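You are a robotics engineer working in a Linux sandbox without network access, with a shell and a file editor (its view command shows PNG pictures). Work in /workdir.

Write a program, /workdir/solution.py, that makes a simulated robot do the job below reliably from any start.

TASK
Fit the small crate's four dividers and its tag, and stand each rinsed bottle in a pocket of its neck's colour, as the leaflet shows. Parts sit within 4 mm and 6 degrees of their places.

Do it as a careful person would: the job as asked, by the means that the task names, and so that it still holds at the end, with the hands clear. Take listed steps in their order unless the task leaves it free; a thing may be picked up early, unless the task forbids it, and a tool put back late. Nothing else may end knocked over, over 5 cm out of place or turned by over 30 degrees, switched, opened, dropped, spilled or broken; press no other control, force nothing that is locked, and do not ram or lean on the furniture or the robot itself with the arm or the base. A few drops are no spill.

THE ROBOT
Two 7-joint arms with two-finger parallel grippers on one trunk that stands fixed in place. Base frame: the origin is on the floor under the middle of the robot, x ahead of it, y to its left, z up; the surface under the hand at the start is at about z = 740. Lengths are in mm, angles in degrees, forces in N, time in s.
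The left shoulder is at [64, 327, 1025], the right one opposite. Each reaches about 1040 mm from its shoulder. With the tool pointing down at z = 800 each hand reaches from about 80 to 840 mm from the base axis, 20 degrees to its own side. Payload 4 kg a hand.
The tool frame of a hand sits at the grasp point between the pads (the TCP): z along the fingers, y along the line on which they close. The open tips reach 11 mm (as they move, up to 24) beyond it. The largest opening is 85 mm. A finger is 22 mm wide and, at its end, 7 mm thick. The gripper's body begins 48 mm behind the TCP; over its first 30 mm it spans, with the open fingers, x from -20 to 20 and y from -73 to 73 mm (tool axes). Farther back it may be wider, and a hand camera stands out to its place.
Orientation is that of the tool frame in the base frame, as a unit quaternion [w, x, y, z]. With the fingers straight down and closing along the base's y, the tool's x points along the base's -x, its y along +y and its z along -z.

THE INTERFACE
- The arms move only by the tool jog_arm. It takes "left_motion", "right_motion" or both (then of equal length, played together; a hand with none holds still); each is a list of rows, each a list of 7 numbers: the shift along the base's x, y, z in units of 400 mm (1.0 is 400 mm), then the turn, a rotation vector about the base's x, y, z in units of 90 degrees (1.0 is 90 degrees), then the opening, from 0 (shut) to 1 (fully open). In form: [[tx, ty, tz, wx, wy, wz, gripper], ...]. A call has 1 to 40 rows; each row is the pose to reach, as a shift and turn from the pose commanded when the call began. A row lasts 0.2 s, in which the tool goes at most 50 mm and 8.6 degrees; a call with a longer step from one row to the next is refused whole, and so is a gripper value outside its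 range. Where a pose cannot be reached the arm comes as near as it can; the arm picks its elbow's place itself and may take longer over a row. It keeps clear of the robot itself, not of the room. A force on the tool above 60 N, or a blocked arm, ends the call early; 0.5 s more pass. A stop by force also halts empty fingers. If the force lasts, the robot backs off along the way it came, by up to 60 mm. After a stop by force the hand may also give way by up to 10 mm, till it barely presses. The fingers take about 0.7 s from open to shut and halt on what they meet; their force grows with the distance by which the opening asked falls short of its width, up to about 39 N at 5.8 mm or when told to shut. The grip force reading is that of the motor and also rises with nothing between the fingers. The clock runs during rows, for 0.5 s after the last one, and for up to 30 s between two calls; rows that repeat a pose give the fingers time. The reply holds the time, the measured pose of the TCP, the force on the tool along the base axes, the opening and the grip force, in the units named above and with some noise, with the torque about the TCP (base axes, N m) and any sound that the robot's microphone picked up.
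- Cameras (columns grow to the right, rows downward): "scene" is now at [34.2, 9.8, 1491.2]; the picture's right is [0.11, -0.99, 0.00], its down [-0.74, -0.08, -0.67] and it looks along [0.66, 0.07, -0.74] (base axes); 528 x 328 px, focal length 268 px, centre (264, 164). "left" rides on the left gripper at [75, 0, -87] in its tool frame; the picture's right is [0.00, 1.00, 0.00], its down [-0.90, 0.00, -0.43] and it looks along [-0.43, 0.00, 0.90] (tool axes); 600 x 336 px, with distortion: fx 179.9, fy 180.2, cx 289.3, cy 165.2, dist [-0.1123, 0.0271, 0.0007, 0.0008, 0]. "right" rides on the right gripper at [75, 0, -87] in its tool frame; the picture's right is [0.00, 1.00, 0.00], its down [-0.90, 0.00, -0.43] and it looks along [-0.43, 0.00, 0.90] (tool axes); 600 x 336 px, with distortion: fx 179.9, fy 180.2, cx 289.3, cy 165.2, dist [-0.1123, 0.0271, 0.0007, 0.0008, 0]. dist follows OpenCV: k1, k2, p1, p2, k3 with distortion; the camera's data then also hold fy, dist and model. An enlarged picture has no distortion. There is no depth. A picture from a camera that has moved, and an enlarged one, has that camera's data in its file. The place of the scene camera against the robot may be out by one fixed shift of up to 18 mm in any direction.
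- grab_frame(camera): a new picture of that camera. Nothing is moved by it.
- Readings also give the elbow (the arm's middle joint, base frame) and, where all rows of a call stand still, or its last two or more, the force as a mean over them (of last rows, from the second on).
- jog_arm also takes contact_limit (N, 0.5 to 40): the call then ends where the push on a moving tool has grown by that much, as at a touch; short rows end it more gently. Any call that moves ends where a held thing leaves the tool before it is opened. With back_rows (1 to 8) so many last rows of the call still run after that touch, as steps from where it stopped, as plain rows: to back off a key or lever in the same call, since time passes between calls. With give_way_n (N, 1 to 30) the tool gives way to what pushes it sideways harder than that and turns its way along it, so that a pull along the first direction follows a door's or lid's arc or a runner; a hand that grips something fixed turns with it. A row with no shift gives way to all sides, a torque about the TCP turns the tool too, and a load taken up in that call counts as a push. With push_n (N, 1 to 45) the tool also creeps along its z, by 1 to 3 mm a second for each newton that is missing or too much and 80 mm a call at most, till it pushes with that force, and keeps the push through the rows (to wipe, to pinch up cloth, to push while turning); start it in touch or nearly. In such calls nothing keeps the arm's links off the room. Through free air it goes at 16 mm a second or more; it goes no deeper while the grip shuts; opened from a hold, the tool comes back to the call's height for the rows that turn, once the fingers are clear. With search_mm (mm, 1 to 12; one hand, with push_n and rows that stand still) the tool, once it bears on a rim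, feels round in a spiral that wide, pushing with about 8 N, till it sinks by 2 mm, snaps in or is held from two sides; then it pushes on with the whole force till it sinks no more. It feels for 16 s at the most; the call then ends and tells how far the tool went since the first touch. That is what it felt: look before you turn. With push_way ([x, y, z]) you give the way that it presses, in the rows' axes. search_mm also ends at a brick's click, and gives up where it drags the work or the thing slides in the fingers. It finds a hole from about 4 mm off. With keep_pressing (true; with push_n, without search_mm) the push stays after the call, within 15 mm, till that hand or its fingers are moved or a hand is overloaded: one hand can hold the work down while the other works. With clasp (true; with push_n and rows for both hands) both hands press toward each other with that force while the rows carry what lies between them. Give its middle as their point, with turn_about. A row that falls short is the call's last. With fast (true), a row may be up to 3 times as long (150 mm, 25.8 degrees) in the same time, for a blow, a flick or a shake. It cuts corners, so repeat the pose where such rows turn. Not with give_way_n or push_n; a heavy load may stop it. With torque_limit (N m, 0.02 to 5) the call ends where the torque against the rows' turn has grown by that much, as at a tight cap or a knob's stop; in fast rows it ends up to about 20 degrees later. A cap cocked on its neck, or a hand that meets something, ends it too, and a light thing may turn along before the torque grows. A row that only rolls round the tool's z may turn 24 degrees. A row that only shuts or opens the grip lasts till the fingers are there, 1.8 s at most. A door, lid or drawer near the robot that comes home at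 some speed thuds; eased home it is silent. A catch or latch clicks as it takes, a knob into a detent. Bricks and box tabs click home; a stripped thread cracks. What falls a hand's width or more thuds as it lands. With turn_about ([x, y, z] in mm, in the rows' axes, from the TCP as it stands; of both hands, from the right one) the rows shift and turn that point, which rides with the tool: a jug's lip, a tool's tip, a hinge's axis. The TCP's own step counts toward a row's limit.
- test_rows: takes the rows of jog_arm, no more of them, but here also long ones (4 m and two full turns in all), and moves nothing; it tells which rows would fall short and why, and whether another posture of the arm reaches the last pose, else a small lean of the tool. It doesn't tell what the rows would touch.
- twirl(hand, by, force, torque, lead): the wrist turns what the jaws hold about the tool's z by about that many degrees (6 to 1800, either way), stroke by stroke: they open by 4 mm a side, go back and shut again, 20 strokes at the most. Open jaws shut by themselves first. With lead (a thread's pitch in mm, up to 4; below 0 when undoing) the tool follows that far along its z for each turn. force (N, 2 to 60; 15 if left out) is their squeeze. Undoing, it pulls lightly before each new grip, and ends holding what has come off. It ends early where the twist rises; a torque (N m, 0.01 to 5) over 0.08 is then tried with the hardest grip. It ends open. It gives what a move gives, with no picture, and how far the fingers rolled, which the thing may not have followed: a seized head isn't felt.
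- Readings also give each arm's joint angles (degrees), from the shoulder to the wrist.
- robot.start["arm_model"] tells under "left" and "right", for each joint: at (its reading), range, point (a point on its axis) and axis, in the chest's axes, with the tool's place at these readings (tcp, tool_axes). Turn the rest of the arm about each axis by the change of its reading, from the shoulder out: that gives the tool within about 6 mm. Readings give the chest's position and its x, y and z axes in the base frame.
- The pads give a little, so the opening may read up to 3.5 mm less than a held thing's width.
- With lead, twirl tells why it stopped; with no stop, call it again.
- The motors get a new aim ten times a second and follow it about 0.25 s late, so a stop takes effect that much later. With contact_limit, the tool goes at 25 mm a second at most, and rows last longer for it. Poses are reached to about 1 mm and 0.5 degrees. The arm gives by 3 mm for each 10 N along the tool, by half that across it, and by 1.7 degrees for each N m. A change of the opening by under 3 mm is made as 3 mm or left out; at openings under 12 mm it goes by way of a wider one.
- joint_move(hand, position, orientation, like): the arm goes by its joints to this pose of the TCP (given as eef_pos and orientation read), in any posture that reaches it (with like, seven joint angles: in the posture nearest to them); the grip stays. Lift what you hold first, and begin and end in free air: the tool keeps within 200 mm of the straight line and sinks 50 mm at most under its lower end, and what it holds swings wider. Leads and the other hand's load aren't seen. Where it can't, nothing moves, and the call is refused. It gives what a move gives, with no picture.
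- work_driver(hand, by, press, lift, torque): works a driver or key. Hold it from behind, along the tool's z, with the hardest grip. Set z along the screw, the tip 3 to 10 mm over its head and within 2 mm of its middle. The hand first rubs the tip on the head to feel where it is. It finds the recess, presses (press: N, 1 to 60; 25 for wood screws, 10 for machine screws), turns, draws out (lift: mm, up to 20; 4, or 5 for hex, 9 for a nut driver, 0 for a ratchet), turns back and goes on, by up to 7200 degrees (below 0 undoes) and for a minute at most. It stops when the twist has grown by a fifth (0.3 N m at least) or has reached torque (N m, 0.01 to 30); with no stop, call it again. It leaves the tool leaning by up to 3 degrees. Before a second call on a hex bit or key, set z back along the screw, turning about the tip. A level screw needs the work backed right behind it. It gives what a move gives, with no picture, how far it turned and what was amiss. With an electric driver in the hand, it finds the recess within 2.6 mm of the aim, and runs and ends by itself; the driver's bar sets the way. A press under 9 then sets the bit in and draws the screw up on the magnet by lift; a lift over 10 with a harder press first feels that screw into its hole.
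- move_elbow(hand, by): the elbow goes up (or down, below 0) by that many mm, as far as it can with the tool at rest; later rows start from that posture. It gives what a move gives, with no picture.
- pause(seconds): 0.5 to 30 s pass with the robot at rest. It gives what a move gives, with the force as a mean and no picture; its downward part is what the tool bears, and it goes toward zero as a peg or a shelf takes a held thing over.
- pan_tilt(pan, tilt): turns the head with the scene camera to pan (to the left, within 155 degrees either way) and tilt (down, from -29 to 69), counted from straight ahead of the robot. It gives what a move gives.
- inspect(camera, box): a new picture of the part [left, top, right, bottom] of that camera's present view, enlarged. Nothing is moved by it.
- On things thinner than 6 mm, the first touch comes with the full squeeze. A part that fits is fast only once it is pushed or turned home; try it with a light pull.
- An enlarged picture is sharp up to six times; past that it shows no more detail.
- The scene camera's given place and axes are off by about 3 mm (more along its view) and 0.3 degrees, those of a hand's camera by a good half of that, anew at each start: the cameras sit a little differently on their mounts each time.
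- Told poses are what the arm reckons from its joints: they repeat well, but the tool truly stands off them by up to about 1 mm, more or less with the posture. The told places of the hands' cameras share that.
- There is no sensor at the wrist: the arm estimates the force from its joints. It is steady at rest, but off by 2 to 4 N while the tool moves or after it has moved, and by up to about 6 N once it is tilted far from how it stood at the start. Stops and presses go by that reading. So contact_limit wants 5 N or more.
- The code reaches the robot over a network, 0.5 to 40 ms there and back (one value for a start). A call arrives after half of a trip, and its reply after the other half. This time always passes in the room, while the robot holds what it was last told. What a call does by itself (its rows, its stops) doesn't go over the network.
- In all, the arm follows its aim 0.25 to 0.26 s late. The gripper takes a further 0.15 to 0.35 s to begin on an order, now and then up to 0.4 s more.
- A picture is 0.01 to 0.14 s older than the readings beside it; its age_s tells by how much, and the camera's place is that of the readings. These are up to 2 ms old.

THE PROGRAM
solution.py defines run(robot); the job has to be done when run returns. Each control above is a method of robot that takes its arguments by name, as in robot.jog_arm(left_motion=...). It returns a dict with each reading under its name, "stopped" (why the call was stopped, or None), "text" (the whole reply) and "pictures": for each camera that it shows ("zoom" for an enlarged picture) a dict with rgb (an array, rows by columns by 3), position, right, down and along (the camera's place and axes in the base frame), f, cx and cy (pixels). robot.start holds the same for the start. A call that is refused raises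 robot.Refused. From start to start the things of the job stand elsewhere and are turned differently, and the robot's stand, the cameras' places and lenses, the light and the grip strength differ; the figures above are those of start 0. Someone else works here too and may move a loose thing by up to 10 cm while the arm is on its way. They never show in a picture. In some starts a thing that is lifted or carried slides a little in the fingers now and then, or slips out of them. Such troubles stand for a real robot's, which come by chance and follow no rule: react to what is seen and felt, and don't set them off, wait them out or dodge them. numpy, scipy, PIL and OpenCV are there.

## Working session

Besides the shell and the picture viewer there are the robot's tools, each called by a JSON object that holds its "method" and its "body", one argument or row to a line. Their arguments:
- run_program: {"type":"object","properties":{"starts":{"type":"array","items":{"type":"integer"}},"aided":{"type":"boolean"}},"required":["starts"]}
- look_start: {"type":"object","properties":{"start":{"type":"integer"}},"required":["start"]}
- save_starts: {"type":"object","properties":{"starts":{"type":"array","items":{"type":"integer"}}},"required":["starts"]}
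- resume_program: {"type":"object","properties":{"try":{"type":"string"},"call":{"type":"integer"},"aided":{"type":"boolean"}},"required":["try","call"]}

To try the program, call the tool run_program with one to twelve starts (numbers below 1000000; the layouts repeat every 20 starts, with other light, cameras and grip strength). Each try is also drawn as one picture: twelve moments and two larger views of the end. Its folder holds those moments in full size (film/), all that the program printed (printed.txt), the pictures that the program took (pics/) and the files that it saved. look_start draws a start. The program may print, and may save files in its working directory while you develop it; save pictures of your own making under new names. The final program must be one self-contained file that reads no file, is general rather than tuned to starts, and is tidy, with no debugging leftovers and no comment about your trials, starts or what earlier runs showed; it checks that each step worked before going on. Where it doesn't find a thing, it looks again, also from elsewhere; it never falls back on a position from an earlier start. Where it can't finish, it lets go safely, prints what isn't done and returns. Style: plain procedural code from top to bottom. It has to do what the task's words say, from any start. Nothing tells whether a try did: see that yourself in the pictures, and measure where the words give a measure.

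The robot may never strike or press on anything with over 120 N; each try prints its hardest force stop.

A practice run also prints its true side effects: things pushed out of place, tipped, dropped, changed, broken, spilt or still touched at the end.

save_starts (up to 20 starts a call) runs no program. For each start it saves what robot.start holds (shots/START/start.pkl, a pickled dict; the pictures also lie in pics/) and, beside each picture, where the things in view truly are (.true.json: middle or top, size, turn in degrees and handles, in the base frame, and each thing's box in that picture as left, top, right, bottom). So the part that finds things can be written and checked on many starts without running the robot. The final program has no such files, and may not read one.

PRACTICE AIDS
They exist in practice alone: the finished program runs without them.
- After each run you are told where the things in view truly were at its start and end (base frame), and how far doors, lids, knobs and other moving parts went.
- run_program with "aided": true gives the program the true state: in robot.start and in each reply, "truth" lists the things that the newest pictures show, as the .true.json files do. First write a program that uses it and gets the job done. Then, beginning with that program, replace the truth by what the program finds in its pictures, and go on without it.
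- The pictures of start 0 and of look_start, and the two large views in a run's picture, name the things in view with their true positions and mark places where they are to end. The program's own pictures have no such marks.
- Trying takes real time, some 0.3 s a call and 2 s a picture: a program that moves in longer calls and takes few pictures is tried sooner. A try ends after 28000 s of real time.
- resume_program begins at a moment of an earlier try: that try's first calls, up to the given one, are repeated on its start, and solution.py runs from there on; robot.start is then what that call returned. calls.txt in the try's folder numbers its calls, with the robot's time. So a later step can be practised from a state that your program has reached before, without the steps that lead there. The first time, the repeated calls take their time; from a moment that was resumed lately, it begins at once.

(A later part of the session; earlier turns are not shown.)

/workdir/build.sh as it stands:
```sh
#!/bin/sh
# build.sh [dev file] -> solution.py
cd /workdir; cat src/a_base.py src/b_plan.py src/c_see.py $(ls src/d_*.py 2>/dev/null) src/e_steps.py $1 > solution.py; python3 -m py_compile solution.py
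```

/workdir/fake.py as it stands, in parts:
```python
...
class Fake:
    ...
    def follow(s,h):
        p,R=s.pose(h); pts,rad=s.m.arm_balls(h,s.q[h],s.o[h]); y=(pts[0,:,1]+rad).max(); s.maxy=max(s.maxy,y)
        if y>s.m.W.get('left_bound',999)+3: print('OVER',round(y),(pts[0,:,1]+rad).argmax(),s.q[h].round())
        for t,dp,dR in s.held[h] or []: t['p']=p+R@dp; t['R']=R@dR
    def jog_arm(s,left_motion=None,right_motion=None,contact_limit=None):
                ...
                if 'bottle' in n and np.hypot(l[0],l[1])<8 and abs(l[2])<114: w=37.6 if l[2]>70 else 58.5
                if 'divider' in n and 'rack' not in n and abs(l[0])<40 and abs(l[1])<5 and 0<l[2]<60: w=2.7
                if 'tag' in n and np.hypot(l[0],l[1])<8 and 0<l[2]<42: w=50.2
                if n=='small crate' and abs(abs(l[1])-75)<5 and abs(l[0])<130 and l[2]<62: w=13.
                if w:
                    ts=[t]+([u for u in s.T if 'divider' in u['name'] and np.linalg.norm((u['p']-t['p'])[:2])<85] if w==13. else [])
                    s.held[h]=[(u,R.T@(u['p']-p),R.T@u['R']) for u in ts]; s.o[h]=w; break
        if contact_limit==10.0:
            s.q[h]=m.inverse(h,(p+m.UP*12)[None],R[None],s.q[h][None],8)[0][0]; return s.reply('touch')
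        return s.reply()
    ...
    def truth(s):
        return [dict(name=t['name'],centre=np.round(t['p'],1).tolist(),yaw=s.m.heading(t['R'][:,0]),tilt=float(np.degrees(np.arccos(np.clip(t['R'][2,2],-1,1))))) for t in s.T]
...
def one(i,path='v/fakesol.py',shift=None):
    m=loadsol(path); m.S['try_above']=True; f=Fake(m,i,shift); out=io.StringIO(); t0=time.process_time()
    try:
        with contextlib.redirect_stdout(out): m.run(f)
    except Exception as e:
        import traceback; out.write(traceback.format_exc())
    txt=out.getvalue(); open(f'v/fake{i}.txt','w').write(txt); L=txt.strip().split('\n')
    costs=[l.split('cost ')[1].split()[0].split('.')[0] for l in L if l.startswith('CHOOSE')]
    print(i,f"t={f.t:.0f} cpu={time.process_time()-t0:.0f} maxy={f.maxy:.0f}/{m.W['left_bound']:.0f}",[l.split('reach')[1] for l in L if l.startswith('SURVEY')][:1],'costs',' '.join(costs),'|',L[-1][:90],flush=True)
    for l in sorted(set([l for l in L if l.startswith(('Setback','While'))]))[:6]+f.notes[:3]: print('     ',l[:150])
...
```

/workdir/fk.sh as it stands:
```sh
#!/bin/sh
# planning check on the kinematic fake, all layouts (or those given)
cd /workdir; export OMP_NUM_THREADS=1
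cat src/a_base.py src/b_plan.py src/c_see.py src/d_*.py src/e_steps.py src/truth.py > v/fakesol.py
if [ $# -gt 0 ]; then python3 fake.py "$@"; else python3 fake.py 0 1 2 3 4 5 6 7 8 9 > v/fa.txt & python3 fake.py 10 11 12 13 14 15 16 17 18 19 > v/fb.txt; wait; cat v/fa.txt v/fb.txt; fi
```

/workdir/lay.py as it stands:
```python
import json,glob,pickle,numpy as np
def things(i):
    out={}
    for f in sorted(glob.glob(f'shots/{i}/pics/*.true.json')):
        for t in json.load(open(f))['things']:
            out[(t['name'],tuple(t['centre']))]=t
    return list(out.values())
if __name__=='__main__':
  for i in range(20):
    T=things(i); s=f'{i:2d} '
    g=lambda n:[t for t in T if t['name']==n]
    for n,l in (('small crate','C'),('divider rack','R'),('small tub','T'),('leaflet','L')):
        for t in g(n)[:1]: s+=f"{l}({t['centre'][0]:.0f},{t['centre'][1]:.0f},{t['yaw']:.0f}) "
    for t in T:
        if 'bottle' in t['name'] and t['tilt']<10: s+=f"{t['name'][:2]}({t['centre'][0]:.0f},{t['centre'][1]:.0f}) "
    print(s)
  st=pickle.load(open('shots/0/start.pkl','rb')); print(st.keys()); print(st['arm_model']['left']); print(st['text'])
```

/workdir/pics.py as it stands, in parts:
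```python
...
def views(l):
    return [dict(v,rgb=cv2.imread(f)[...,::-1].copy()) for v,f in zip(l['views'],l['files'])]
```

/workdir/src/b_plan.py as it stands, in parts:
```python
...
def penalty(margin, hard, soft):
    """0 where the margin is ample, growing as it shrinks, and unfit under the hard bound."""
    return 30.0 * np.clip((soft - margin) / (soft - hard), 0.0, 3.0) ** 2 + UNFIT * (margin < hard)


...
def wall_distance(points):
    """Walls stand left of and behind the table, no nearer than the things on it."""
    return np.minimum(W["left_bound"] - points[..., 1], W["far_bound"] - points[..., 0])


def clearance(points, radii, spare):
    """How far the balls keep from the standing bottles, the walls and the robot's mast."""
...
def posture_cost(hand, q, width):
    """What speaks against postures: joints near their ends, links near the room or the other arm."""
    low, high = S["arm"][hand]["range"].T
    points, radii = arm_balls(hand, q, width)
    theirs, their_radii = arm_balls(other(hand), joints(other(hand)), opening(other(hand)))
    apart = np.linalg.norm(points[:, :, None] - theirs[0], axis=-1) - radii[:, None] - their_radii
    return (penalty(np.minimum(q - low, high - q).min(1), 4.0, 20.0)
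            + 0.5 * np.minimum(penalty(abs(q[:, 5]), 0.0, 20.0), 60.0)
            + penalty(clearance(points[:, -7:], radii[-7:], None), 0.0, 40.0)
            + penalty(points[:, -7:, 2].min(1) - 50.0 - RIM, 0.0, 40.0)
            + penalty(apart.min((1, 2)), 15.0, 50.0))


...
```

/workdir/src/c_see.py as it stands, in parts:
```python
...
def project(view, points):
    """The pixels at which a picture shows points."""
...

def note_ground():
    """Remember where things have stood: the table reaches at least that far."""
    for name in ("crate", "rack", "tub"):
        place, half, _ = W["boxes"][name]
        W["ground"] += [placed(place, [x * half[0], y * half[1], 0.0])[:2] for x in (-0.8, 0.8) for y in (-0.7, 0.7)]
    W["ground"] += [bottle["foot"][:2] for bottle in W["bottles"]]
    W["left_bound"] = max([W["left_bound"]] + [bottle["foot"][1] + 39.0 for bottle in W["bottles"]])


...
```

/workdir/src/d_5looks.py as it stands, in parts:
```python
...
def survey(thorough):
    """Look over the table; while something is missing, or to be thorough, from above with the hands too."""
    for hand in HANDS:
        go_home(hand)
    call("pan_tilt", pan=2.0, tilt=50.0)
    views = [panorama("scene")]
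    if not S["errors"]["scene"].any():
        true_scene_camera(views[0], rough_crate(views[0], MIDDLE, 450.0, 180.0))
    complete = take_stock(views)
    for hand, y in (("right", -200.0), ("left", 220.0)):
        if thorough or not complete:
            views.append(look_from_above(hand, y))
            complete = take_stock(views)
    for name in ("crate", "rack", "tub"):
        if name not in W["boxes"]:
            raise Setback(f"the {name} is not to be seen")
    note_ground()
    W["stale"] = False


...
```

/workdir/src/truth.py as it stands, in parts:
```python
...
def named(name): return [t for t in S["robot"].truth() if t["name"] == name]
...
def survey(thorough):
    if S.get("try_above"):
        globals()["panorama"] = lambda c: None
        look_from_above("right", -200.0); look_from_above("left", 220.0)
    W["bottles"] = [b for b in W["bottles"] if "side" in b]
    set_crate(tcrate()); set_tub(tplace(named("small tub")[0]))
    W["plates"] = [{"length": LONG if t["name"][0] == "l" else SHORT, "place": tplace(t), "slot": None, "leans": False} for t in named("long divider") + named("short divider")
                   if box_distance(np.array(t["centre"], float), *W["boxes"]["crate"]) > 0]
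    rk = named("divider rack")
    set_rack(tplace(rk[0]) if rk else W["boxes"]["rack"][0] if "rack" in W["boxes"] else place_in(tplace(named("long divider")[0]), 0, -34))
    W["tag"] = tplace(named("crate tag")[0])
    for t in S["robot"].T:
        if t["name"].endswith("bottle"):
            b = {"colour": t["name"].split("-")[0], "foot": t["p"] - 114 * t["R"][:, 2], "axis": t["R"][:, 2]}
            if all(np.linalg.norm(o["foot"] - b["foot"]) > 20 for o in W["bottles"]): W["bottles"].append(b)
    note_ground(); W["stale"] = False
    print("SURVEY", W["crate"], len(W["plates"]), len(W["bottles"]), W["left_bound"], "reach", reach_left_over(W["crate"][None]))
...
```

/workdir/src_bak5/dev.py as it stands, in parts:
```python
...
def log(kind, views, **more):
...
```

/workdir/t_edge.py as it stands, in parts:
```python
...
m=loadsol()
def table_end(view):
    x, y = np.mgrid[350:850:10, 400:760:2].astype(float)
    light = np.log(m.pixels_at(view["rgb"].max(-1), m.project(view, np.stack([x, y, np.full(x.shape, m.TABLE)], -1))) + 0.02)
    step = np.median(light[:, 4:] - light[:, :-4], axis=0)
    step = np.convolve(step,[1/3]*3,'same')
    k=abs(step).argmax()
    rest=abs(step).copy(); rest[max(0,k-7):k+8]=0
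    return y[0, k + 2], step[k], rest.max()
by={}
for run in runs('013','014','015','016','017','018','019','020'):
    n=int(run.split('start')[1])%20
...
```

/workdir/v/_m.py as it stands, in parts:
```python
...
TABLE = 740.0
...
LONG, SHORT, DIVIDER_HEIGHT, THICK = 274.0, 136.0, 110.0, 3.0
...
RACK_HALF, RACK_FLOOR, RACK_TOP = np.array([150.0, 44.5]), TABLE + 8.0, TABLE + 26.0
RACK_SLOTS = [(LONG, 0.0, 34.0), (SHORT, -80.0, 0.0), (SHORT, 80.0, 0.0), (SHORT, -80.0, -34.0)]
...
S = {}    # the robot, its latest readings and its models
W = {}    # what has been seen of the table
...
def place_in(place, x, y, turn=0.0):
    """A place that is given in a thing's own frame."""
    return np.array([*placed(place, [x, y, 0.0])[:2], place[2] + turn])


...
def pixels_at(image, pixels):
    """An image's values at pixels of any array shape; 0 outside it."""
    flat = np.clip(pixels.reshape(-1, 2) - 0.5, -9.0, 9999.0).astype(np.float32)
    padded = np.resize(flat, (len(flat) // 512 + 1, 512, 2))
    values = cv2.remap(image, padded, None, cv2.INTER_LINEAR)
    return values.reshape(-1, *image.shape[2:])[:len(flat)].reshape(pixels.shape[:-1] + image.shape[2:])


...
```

```bash
cd /workdir && export OMP_NUM_THREADS=1 && cp -r src src_bak8 && cat ed.py && python3 - <<'EOF'
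import re
def sub(path, a, b):
    s=open(path).read(); assert s.count(a)==1,(path,a,s.count(a)); open(path,'w').write(s.replace(a,b))
sub('src/b_plan.py','''    """Walls stand left of and behind the table, no nearer than the things on it."""''','''    """How far the points are from the walls that stand left of and behind the table."""''')
sub('src/b_plan.py','''            + penalty(clearance(points[:, -7:], radii[-7:], None), 0.0, 40.0)
''','''            + penalty(clearance(points[:, -7:], radii[-7:], None), 0.0, 40.0)
            + penalty(wall_distance(points[:, -4]), 75.0, 120.0)          # the elbow may stray from its forecast
''')
sub('src/c_see.py','''def note_ground():
    """Remember where things have stood: the table reaches at least that far."""''','''def table_end(view):
    """The y at which the table's top meets the wall on the left, or None."""
    x, y = np.mgrid[350.0:850.0:10.0, 400.0:760.0:2.0]
    light = pixels_at(view["rgb"].max(-1), project(view, np.stack([x, y, np.full(x.shape, TABLE)], -1))) + 0.02
    step = abs(np.median(np.log(light[:, 4:] / light[:, :-4]), axis=0))
    return y[0, step.argmax() + 2] if step.max() > 0.12 else None


def note_ground(end):
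    """Remember where things have stood, for the table reaches at least that far, and where it ends."""''')
sub('src/c_see.py','''max([W["left_bound"]] + [bottle["foot"][1] + 39.0 for bottle in W["bottles"]])''','''max([end or W["left_bound"]] + [bottle["foot"][1] + 35.0 for bottle in W["bottles"]])''')
sub('src/d_5looks.py','    note_ground()\n','    note_ground(table_end(views[0]))\n')
# fake
sub('src/truth.py','''    rk = named("divider rack")''','''    rk = named("divider rack")''')
sub('src/truth.py','''    W["tag"] = tplace''','''    for pl in W["plates"]:
        pl["top"] = RACK_FLOOR + DIVIDER_HEIGHT
        pl["slot"] = min(RACK_SLOTS, key=lambda s: np.linalg.norm((place_in(W["boxes"]["rack"][0], s[1], s[2]) - pl["place"])[:2]))
    W["tag"] = tplace''')
sub('src/truth.py','note_ground();','note_ground([606,546,546,594,547,548,497,494,498,597,547,497,502,597,500,608,548,496,548,546][S["layout"] % 20]);')
sub('fake.py',"m.S['try_above']=True;","m.S['try_above']=True; m.S['layout']=i;")
sub('fake.py',"s.maxy=max(s.maxy,y)","s.maxy=max(s.maxy,y); s.elb=max(getattr(s,'elb',0),pts[0,-4,1])")
sub('fake.py',"maxy={f.maxy:.0f}/","elbow={f.elb:.0f} maxy={f.maxy:.0f}/")
EOF
time ./fk.sh
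```

```text
def sub(path, old, new, count=1):
    s=open(path).read(); assert s.count(old)>=1,(path,old); assert count!=1 or s.count(old)==1,(path,old,s.count(old)); open(path,'w').write(s.replace(old,new))
def between(path, start, end, new):
    s=open(path).read(); i=s.index(start); j=s.index(end,i) if end else len(s); open(path,'w').write(s[:i]+new+s[j:])
A,B,C,E,D='src/a_base.py','src/b_plan.py','src/c_see.py','src/e_steps.py','src/dev.py'
0 t=267 cpu=10 elbow=500 maxy=550/606 [' [-82.8]'] costs 2 2 23 11 18 9 2 2 10 2 2 10 2 2 10 2 2 10 | Not done: the long divider, short divider 1, short divider 2, short divider 3, green bottl
      Setback with the long divider: the long divider is not seated
1 t=272 cpu=10 elbow=359 maxy=409/546 [' [-110.7]'] costs 2 2 16 5 76 12 2 2 6 2 2 6 2 2 6 2 2 6 | Not done: the long divider, short divider 1, short divider 2, short divider 3, green bottl
      Setback with the long divider: the long divider is not seated
2 t=239 cpu=5 elbow=376 maxy=426/546 [' [116.5]'] costs 2 2 12 4 3 2 2 3 2 2 3 2 2 3 2 2 3 | Not done: the long divider, short divider 1, short divider 2, short divider 3, green bottl
      Setback with the long divider: the long divider is not seated
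3 t=279 cpu=8 elbow=351 maxy=427/594 [' [-92.]'] costs 2 2 24 11 72 14 2 2 14 2 2 14 2 2 14 2 2 14 | Not done: the long divider, short divider 1, short divider 2, short divider 3, green bottl
      Setback with the long divider: the long divider is not seated
4 t=235 cpu=6 elbow=365 maxy=415/547 [' [174.8]'] costs 2 2 11 4 3 2 2 3 2 2 3 2 2 3 2 2 3 | Not done: the long divider, short divider 1, short divider 2, short divider 3, green bottl
      Setback with the long divider: the long divider is not seated
5 t=238 cpu=6 elbow=355 maxy=405/548 [' [171.8]'] costs 2 2 10 4 3 2 2 3 2 2 3 2 2 3 2 2 3 | Not done: the long divider, short divider 1, short divider 2, short divider 3, green bottl
      Setback with the long divider: the long divider is not seated
6 t=233 cpu=6 elbow=338 maxy=405/497 [' [147.8]'] costs 2 2 10 4 2 2 2 3 2 2 3 2 2 3 2 2 3 | Not done: the long divider, short divider 1, short divider 2, short divider 3, green bottl
      Setback with the long divider: the long divider is not seated
7 t=229 cpu=6 elbow=338 maxy=405/494 [' [179.7]'] costs 2 2 4 4 2 2 2 2 2 2 2 2 2 2 2 2 2 | Not done: the long divider, short divider 1, short divider 2, short divider 3, green bottl
      Setback with the long divider: the long divider is not seated
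8 t=241 cpu=7 elbow=337 maxy=405/498 [' [98.9]'] costs 2 2 11 8 3 2 2 5 2 2 5 2 2 5 2 2 5 | Not done: the long divider, short divider 1, short divider 2, short divider 3, green bottl
      Setback with the long divider: the long divider is not seated
9 t=246 cpu=6 elbow=383 maxy=433/597 [' [26.7]'] costs 2 2 17 11 4 2 2 9 2 2 9 2 2 9 2 2 9 | Not done: the long divider, short divider 1, short divider 2, short divider 3, green bottl
      Setback with the long divider: the long divider is not seated
10 t=244 cpu=6 elbow=368 maxy=418/547 [' [14.7]'] costs 2 2 17 11 3 2 2 6 2 2 6 2 2 6 2 2 6 | Not done: the long divider, short divider 1, short divider 2, short divider 3, green bottl
      Setback with the long divider: the long divider is not seated
11 t=247 cpu=6 elbow=385 maxy=435/497 [' [5.7]'] costs 2 2 17 11 13 2 2 10 2 2 10 2 2 10 2 2 10 | Not done: the long divider, short divider 1, short divider 2, short divider 3, green bottl
      Setback with the long divider: the long divider is not seated
12 t=250 cpu=6 elbow=374 maxy=424/502 [' [18.9]'] costs 2 2 16 11 19 2 2 15 2 2 15 2 2 15 2 2 15 | Not done: the long divider, short divider 1, short divider 2, short divider 3, green bottl
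      Setback with the long divider: the long divider is not seated
13 t=274 cpu=9 elbow=508 maxy=558/597 [' [-124.]'] costs 2 2 17 7 29 11 2 2 8 2 2 8 2 2 8 2 2 8 | Not done: the long divider, short divider 1, short divider 2, short divider 3, green bottl
      Setback with the long divider: the long divider is not seated
14 t=246 cpu=6 elbow=357 maxy=407/500 [' [50.1]'] costs 2 2 12 11 10 2 2 10 2 2 10 2 2 10 2 2 10 | Not done: the long divider, short divider 1, short divider 2, short divider 3, green bottl
      Setback with the long divider: the long divider is not seated
15 t=236 cpu=6 elbow=485 maxy=535/608 [' [179.3]'] costs 2 2 11 4 3 2 2 3 2 2 3 2 2 3 2 2 3 | Not done: the long divider, short divider 1, short divider 2, short divider 3, green bottl
      Setback with the long divider: the long divider is not seated
16 t=251 cpu=7 elbow=390 maxy=440/548 [' [65.]'] costs 2 2 17 4 1000 2 2 1 3 2 2 5 2 2 5 2 2 5 | Not done: the long divider, short divider 1, short divider 2, short divider 3, green bottl
      Setback with the long divider: the left hand has no clear way to the long divider
      Setback with the long divider: the long divider is not seated
17 t=236 cpu=6 elbow=337 maxy=405/496 [' [121.5]'] costs 2 2 10 4 2 2 2 3 2 2 3 2 2 3 2 2 3 | Not done: the long divider, short divider 1, short divider 2, short divider 3, green bottl
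      Setback with the long divider: the long divider is not seated
18 t=269 cpu=10 elbow=431 maxy=481/548 [' [-57.]'] costs 2 2 20 11 32 0 2 2 4 2 2 4 2 2 4 2 2 4 | Not done: the long divider, short divider 1, short divider 2, short divider 3, green bottl
      Setback with the long divider: the long divider is not seated
19 t=237 cpu=6 elbow=433 maxy=483/553 [' [100.7]'] costs 2 2 11 4 3 2 2 3 2 2 3 2 2 3 2 2 3 | Not done: the long divider, short divider 1, short divider 2, short divider 3, green bottl
      Setback with the long divider: the long divider is not seated
real	1m12.932s
user	2m13.777s
sys	0m7.596s
```

```bash
cd /workdir && export OMP_NUM_THREADS=1 && sed -i 's/p+m.UP\*12/p+m.UP*22/' fake.py && time ./fk.sh
```

```text
0 t=654 cpu=30 elbow=500 maxy=588/606 [' [-82.8]'] costs 2 2 23 11 18 9 16 9 3 33 10 103 12 15 15 13 6 8 12 3 5 23 31 23 | The dividers, the bottles and the tag are in the crate.
1 t=653 cpu=29 elbow=415 maxy=505/546 [' [-110.7]'] costs 2 2 16 5 76 12 3 4 4 9 8 5 19 13 11 13 6 10 19 2 9 41 1000 41 | The dividers, the bottles and the tag are in the crate.
2 t=638 cpu=27 elbow=408 maxy=527/546 [' [116.5]'] costs 2 2 12 4 3 2 5 5 5 9 5 16 13 14 7 6 9 17 2 10 1000 23 23 | The dividers, the bottles and the tag are in the crate.
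3 t=653 cpu=28 elbow=466 maxy=587/594 [' [-92.]'] costs 2 2 24 11 72 14 11 8 8 31 9 10 19 14 10 19 6 10 20 3 10 30 71 30 | The dividers, the bottles and the tag are in the crate.
4 t=622 cpu=28 elbow=404 maxy=527/547 [' [174.8]'] costs 2 2 11 4 3 1 5 8 2 8 5 7 13 9 6 5 16 9 1 15 69 23 23 | The dividers, the bottles and the tag are in the crate.
5 t=633 cpu=23 elbow=433 maxy=535/548 [' [171.8]'] costs 2 2 10 4 3 1 5 12 6 9 11 3 13 14 4 5 13 44 1 13 28 23 23 | The dividers, the bottles and the tag are in the crate.
6 t=628 cpu=22 elbow=363 maxy=484/497 [' [147.8]'] costs 2 2 10 4 2 1 5 5 12 9 11 10 13 9 8 5 14 7 2 19 1000 23 23 | The dividers, the bottles and the tag are in the crate.
7 t=627 cpu=27 elbow=369 maxy=466/494 [' [179.7]'] costs 2 2 4 4 2 1 8 12 3 11 15 5 15 18 6 12 43 13 8 16 1000 23 23 | The dividers, the bottles and the tag are in the crate.
8 t=628 cpu=23 elbow=345 maxy=469/498 [' [98.9]'] costs 2 2 11 8 3 3 4 11 6 9 6 9 14 11 12 5 18 15 2 14 1000 23 23 | The dividers, the bottles and the tag are in the crate.
9 t=647 cpu=25 elbow=470 maxy=539/597 [' [26.7]'] costs 2 2 17 11 4 3 6 11 18 9 14 14 13 19 20 6 18 18 3 13 1000 46 46 | The dividers, the bottles and the tag are in the crate.
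10 t=620 cpu=26 elbow=435 maxy=485/547 [' [14.7]'] costs 2 2 17 11 3 24 4 4 15 9 72 16 14 10 11 6 11 1 3 7 23 23 23 | The dividers, the bottles and the tag are in the crate.
11 t=641 cpu=25 elbow=385 maxy=479/497 [' [5.7]'] costs 2 2 17 11 13 5 10 14 12 10 10 18 15 11 13 7 19 32 3 40 1000 47 47 | The dividers, the bottles and the tag are in the crate.
12 t=649 cpu=28 elbow=376 maxy=426/502 [' [18.9]'] costs 2 2 16 11 19 8 12 17 13 12 10 18 19 12 26 7 37 27 3 110 1000 31 31 | The dividers, the bottles and the tag are in the crate.
13 t=657 cpu=26 elbow=508 maxy=562/597 [' [-124.]'] costs 2 2 17 7 29 11 6 7 9 14 8 10 17 13 13 13 6 17 15 2 10 27 1000 27 | The dividers, the bottles and the tag are in the crate.
14 t=641 cpu=26 elbow=381 maxy=473/500 [' [50.1]'] costs 2 2 12 11 10 4 11 13 10 9 10 20 14 11 13 6 18 25 3 44 1000 27 27 | The dividers, the bottles and the tag are in the crate.
15 t=625 cpu=25 elbow=485 maxy=570/608 [' [179.3]'] costs 2 2 11 4 3 1 5 13 3 8 5 3 12 8 4 6 18 5 2 15 41 24 24 | The dividers, the bottles and the tag are in the crate.
16 t=668 cpu=26 elbow=403 maxy=527/548 [' [65.]'] costs 2 2 17 4 1000 2 2 1 3 2 5 8 8 8 5 10 13 11 9 5 15 14 1 11 30 1000 30 | The dividers, the bottles and the tag are in the crate.
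      Setback with the long divider: the left hand has no clear way to the long divider
17 t=634 cpu=27 elbow=374 maxy=477/496 [' [121.5]'] costs 2 2 10 4 2 2 5 5 7 9 11 14 13 7 18 6 18 16 1 15 1000 23 23 | The dividers, the bottles and the tag are in the crate.
18 t=653 cpu=29 elbow=431 maxy=531/548 [' [-57.]'] costs 2 2 20 11 32 0 1 6 4 10 8 6 3 13 11 9 6 9 8 2 9 33 40 33 | The dividers, the bottles and the tag are in the crate.
19 t=634 cpu=26 elbow=433 maxy=541/553 [' [100.7]'] costs 2 2 11 4 3 2 4 4 6 9 6 9 14 10 45 6 15 15 3 17 1000 23 23 | The dividers, the bottles and the tag are in the crate.
real	4m29.784s
user	8m26.393s
sys	0m20.608s
```

```bash
cd /workdir && ./build.sh && awk 'length>120' solution.py | head; wc -l solution.py; cat rs.sh
```

```text
1811 solution.py
#!/bin/sh
# summary of runs PREFIX
for d in runs/$1*; do echo "== $d $(tail -1 $d/printed.txt | cut -c1-60)"; grep -h -E "^(Setback|While|Traceback|NEW|     TEXT)" $d/log.txt | grep -v -E "NEW (marble|leaflet|centring|small tub|divider rack)" | cut -c1-190 | head -${2:-8}; done
```

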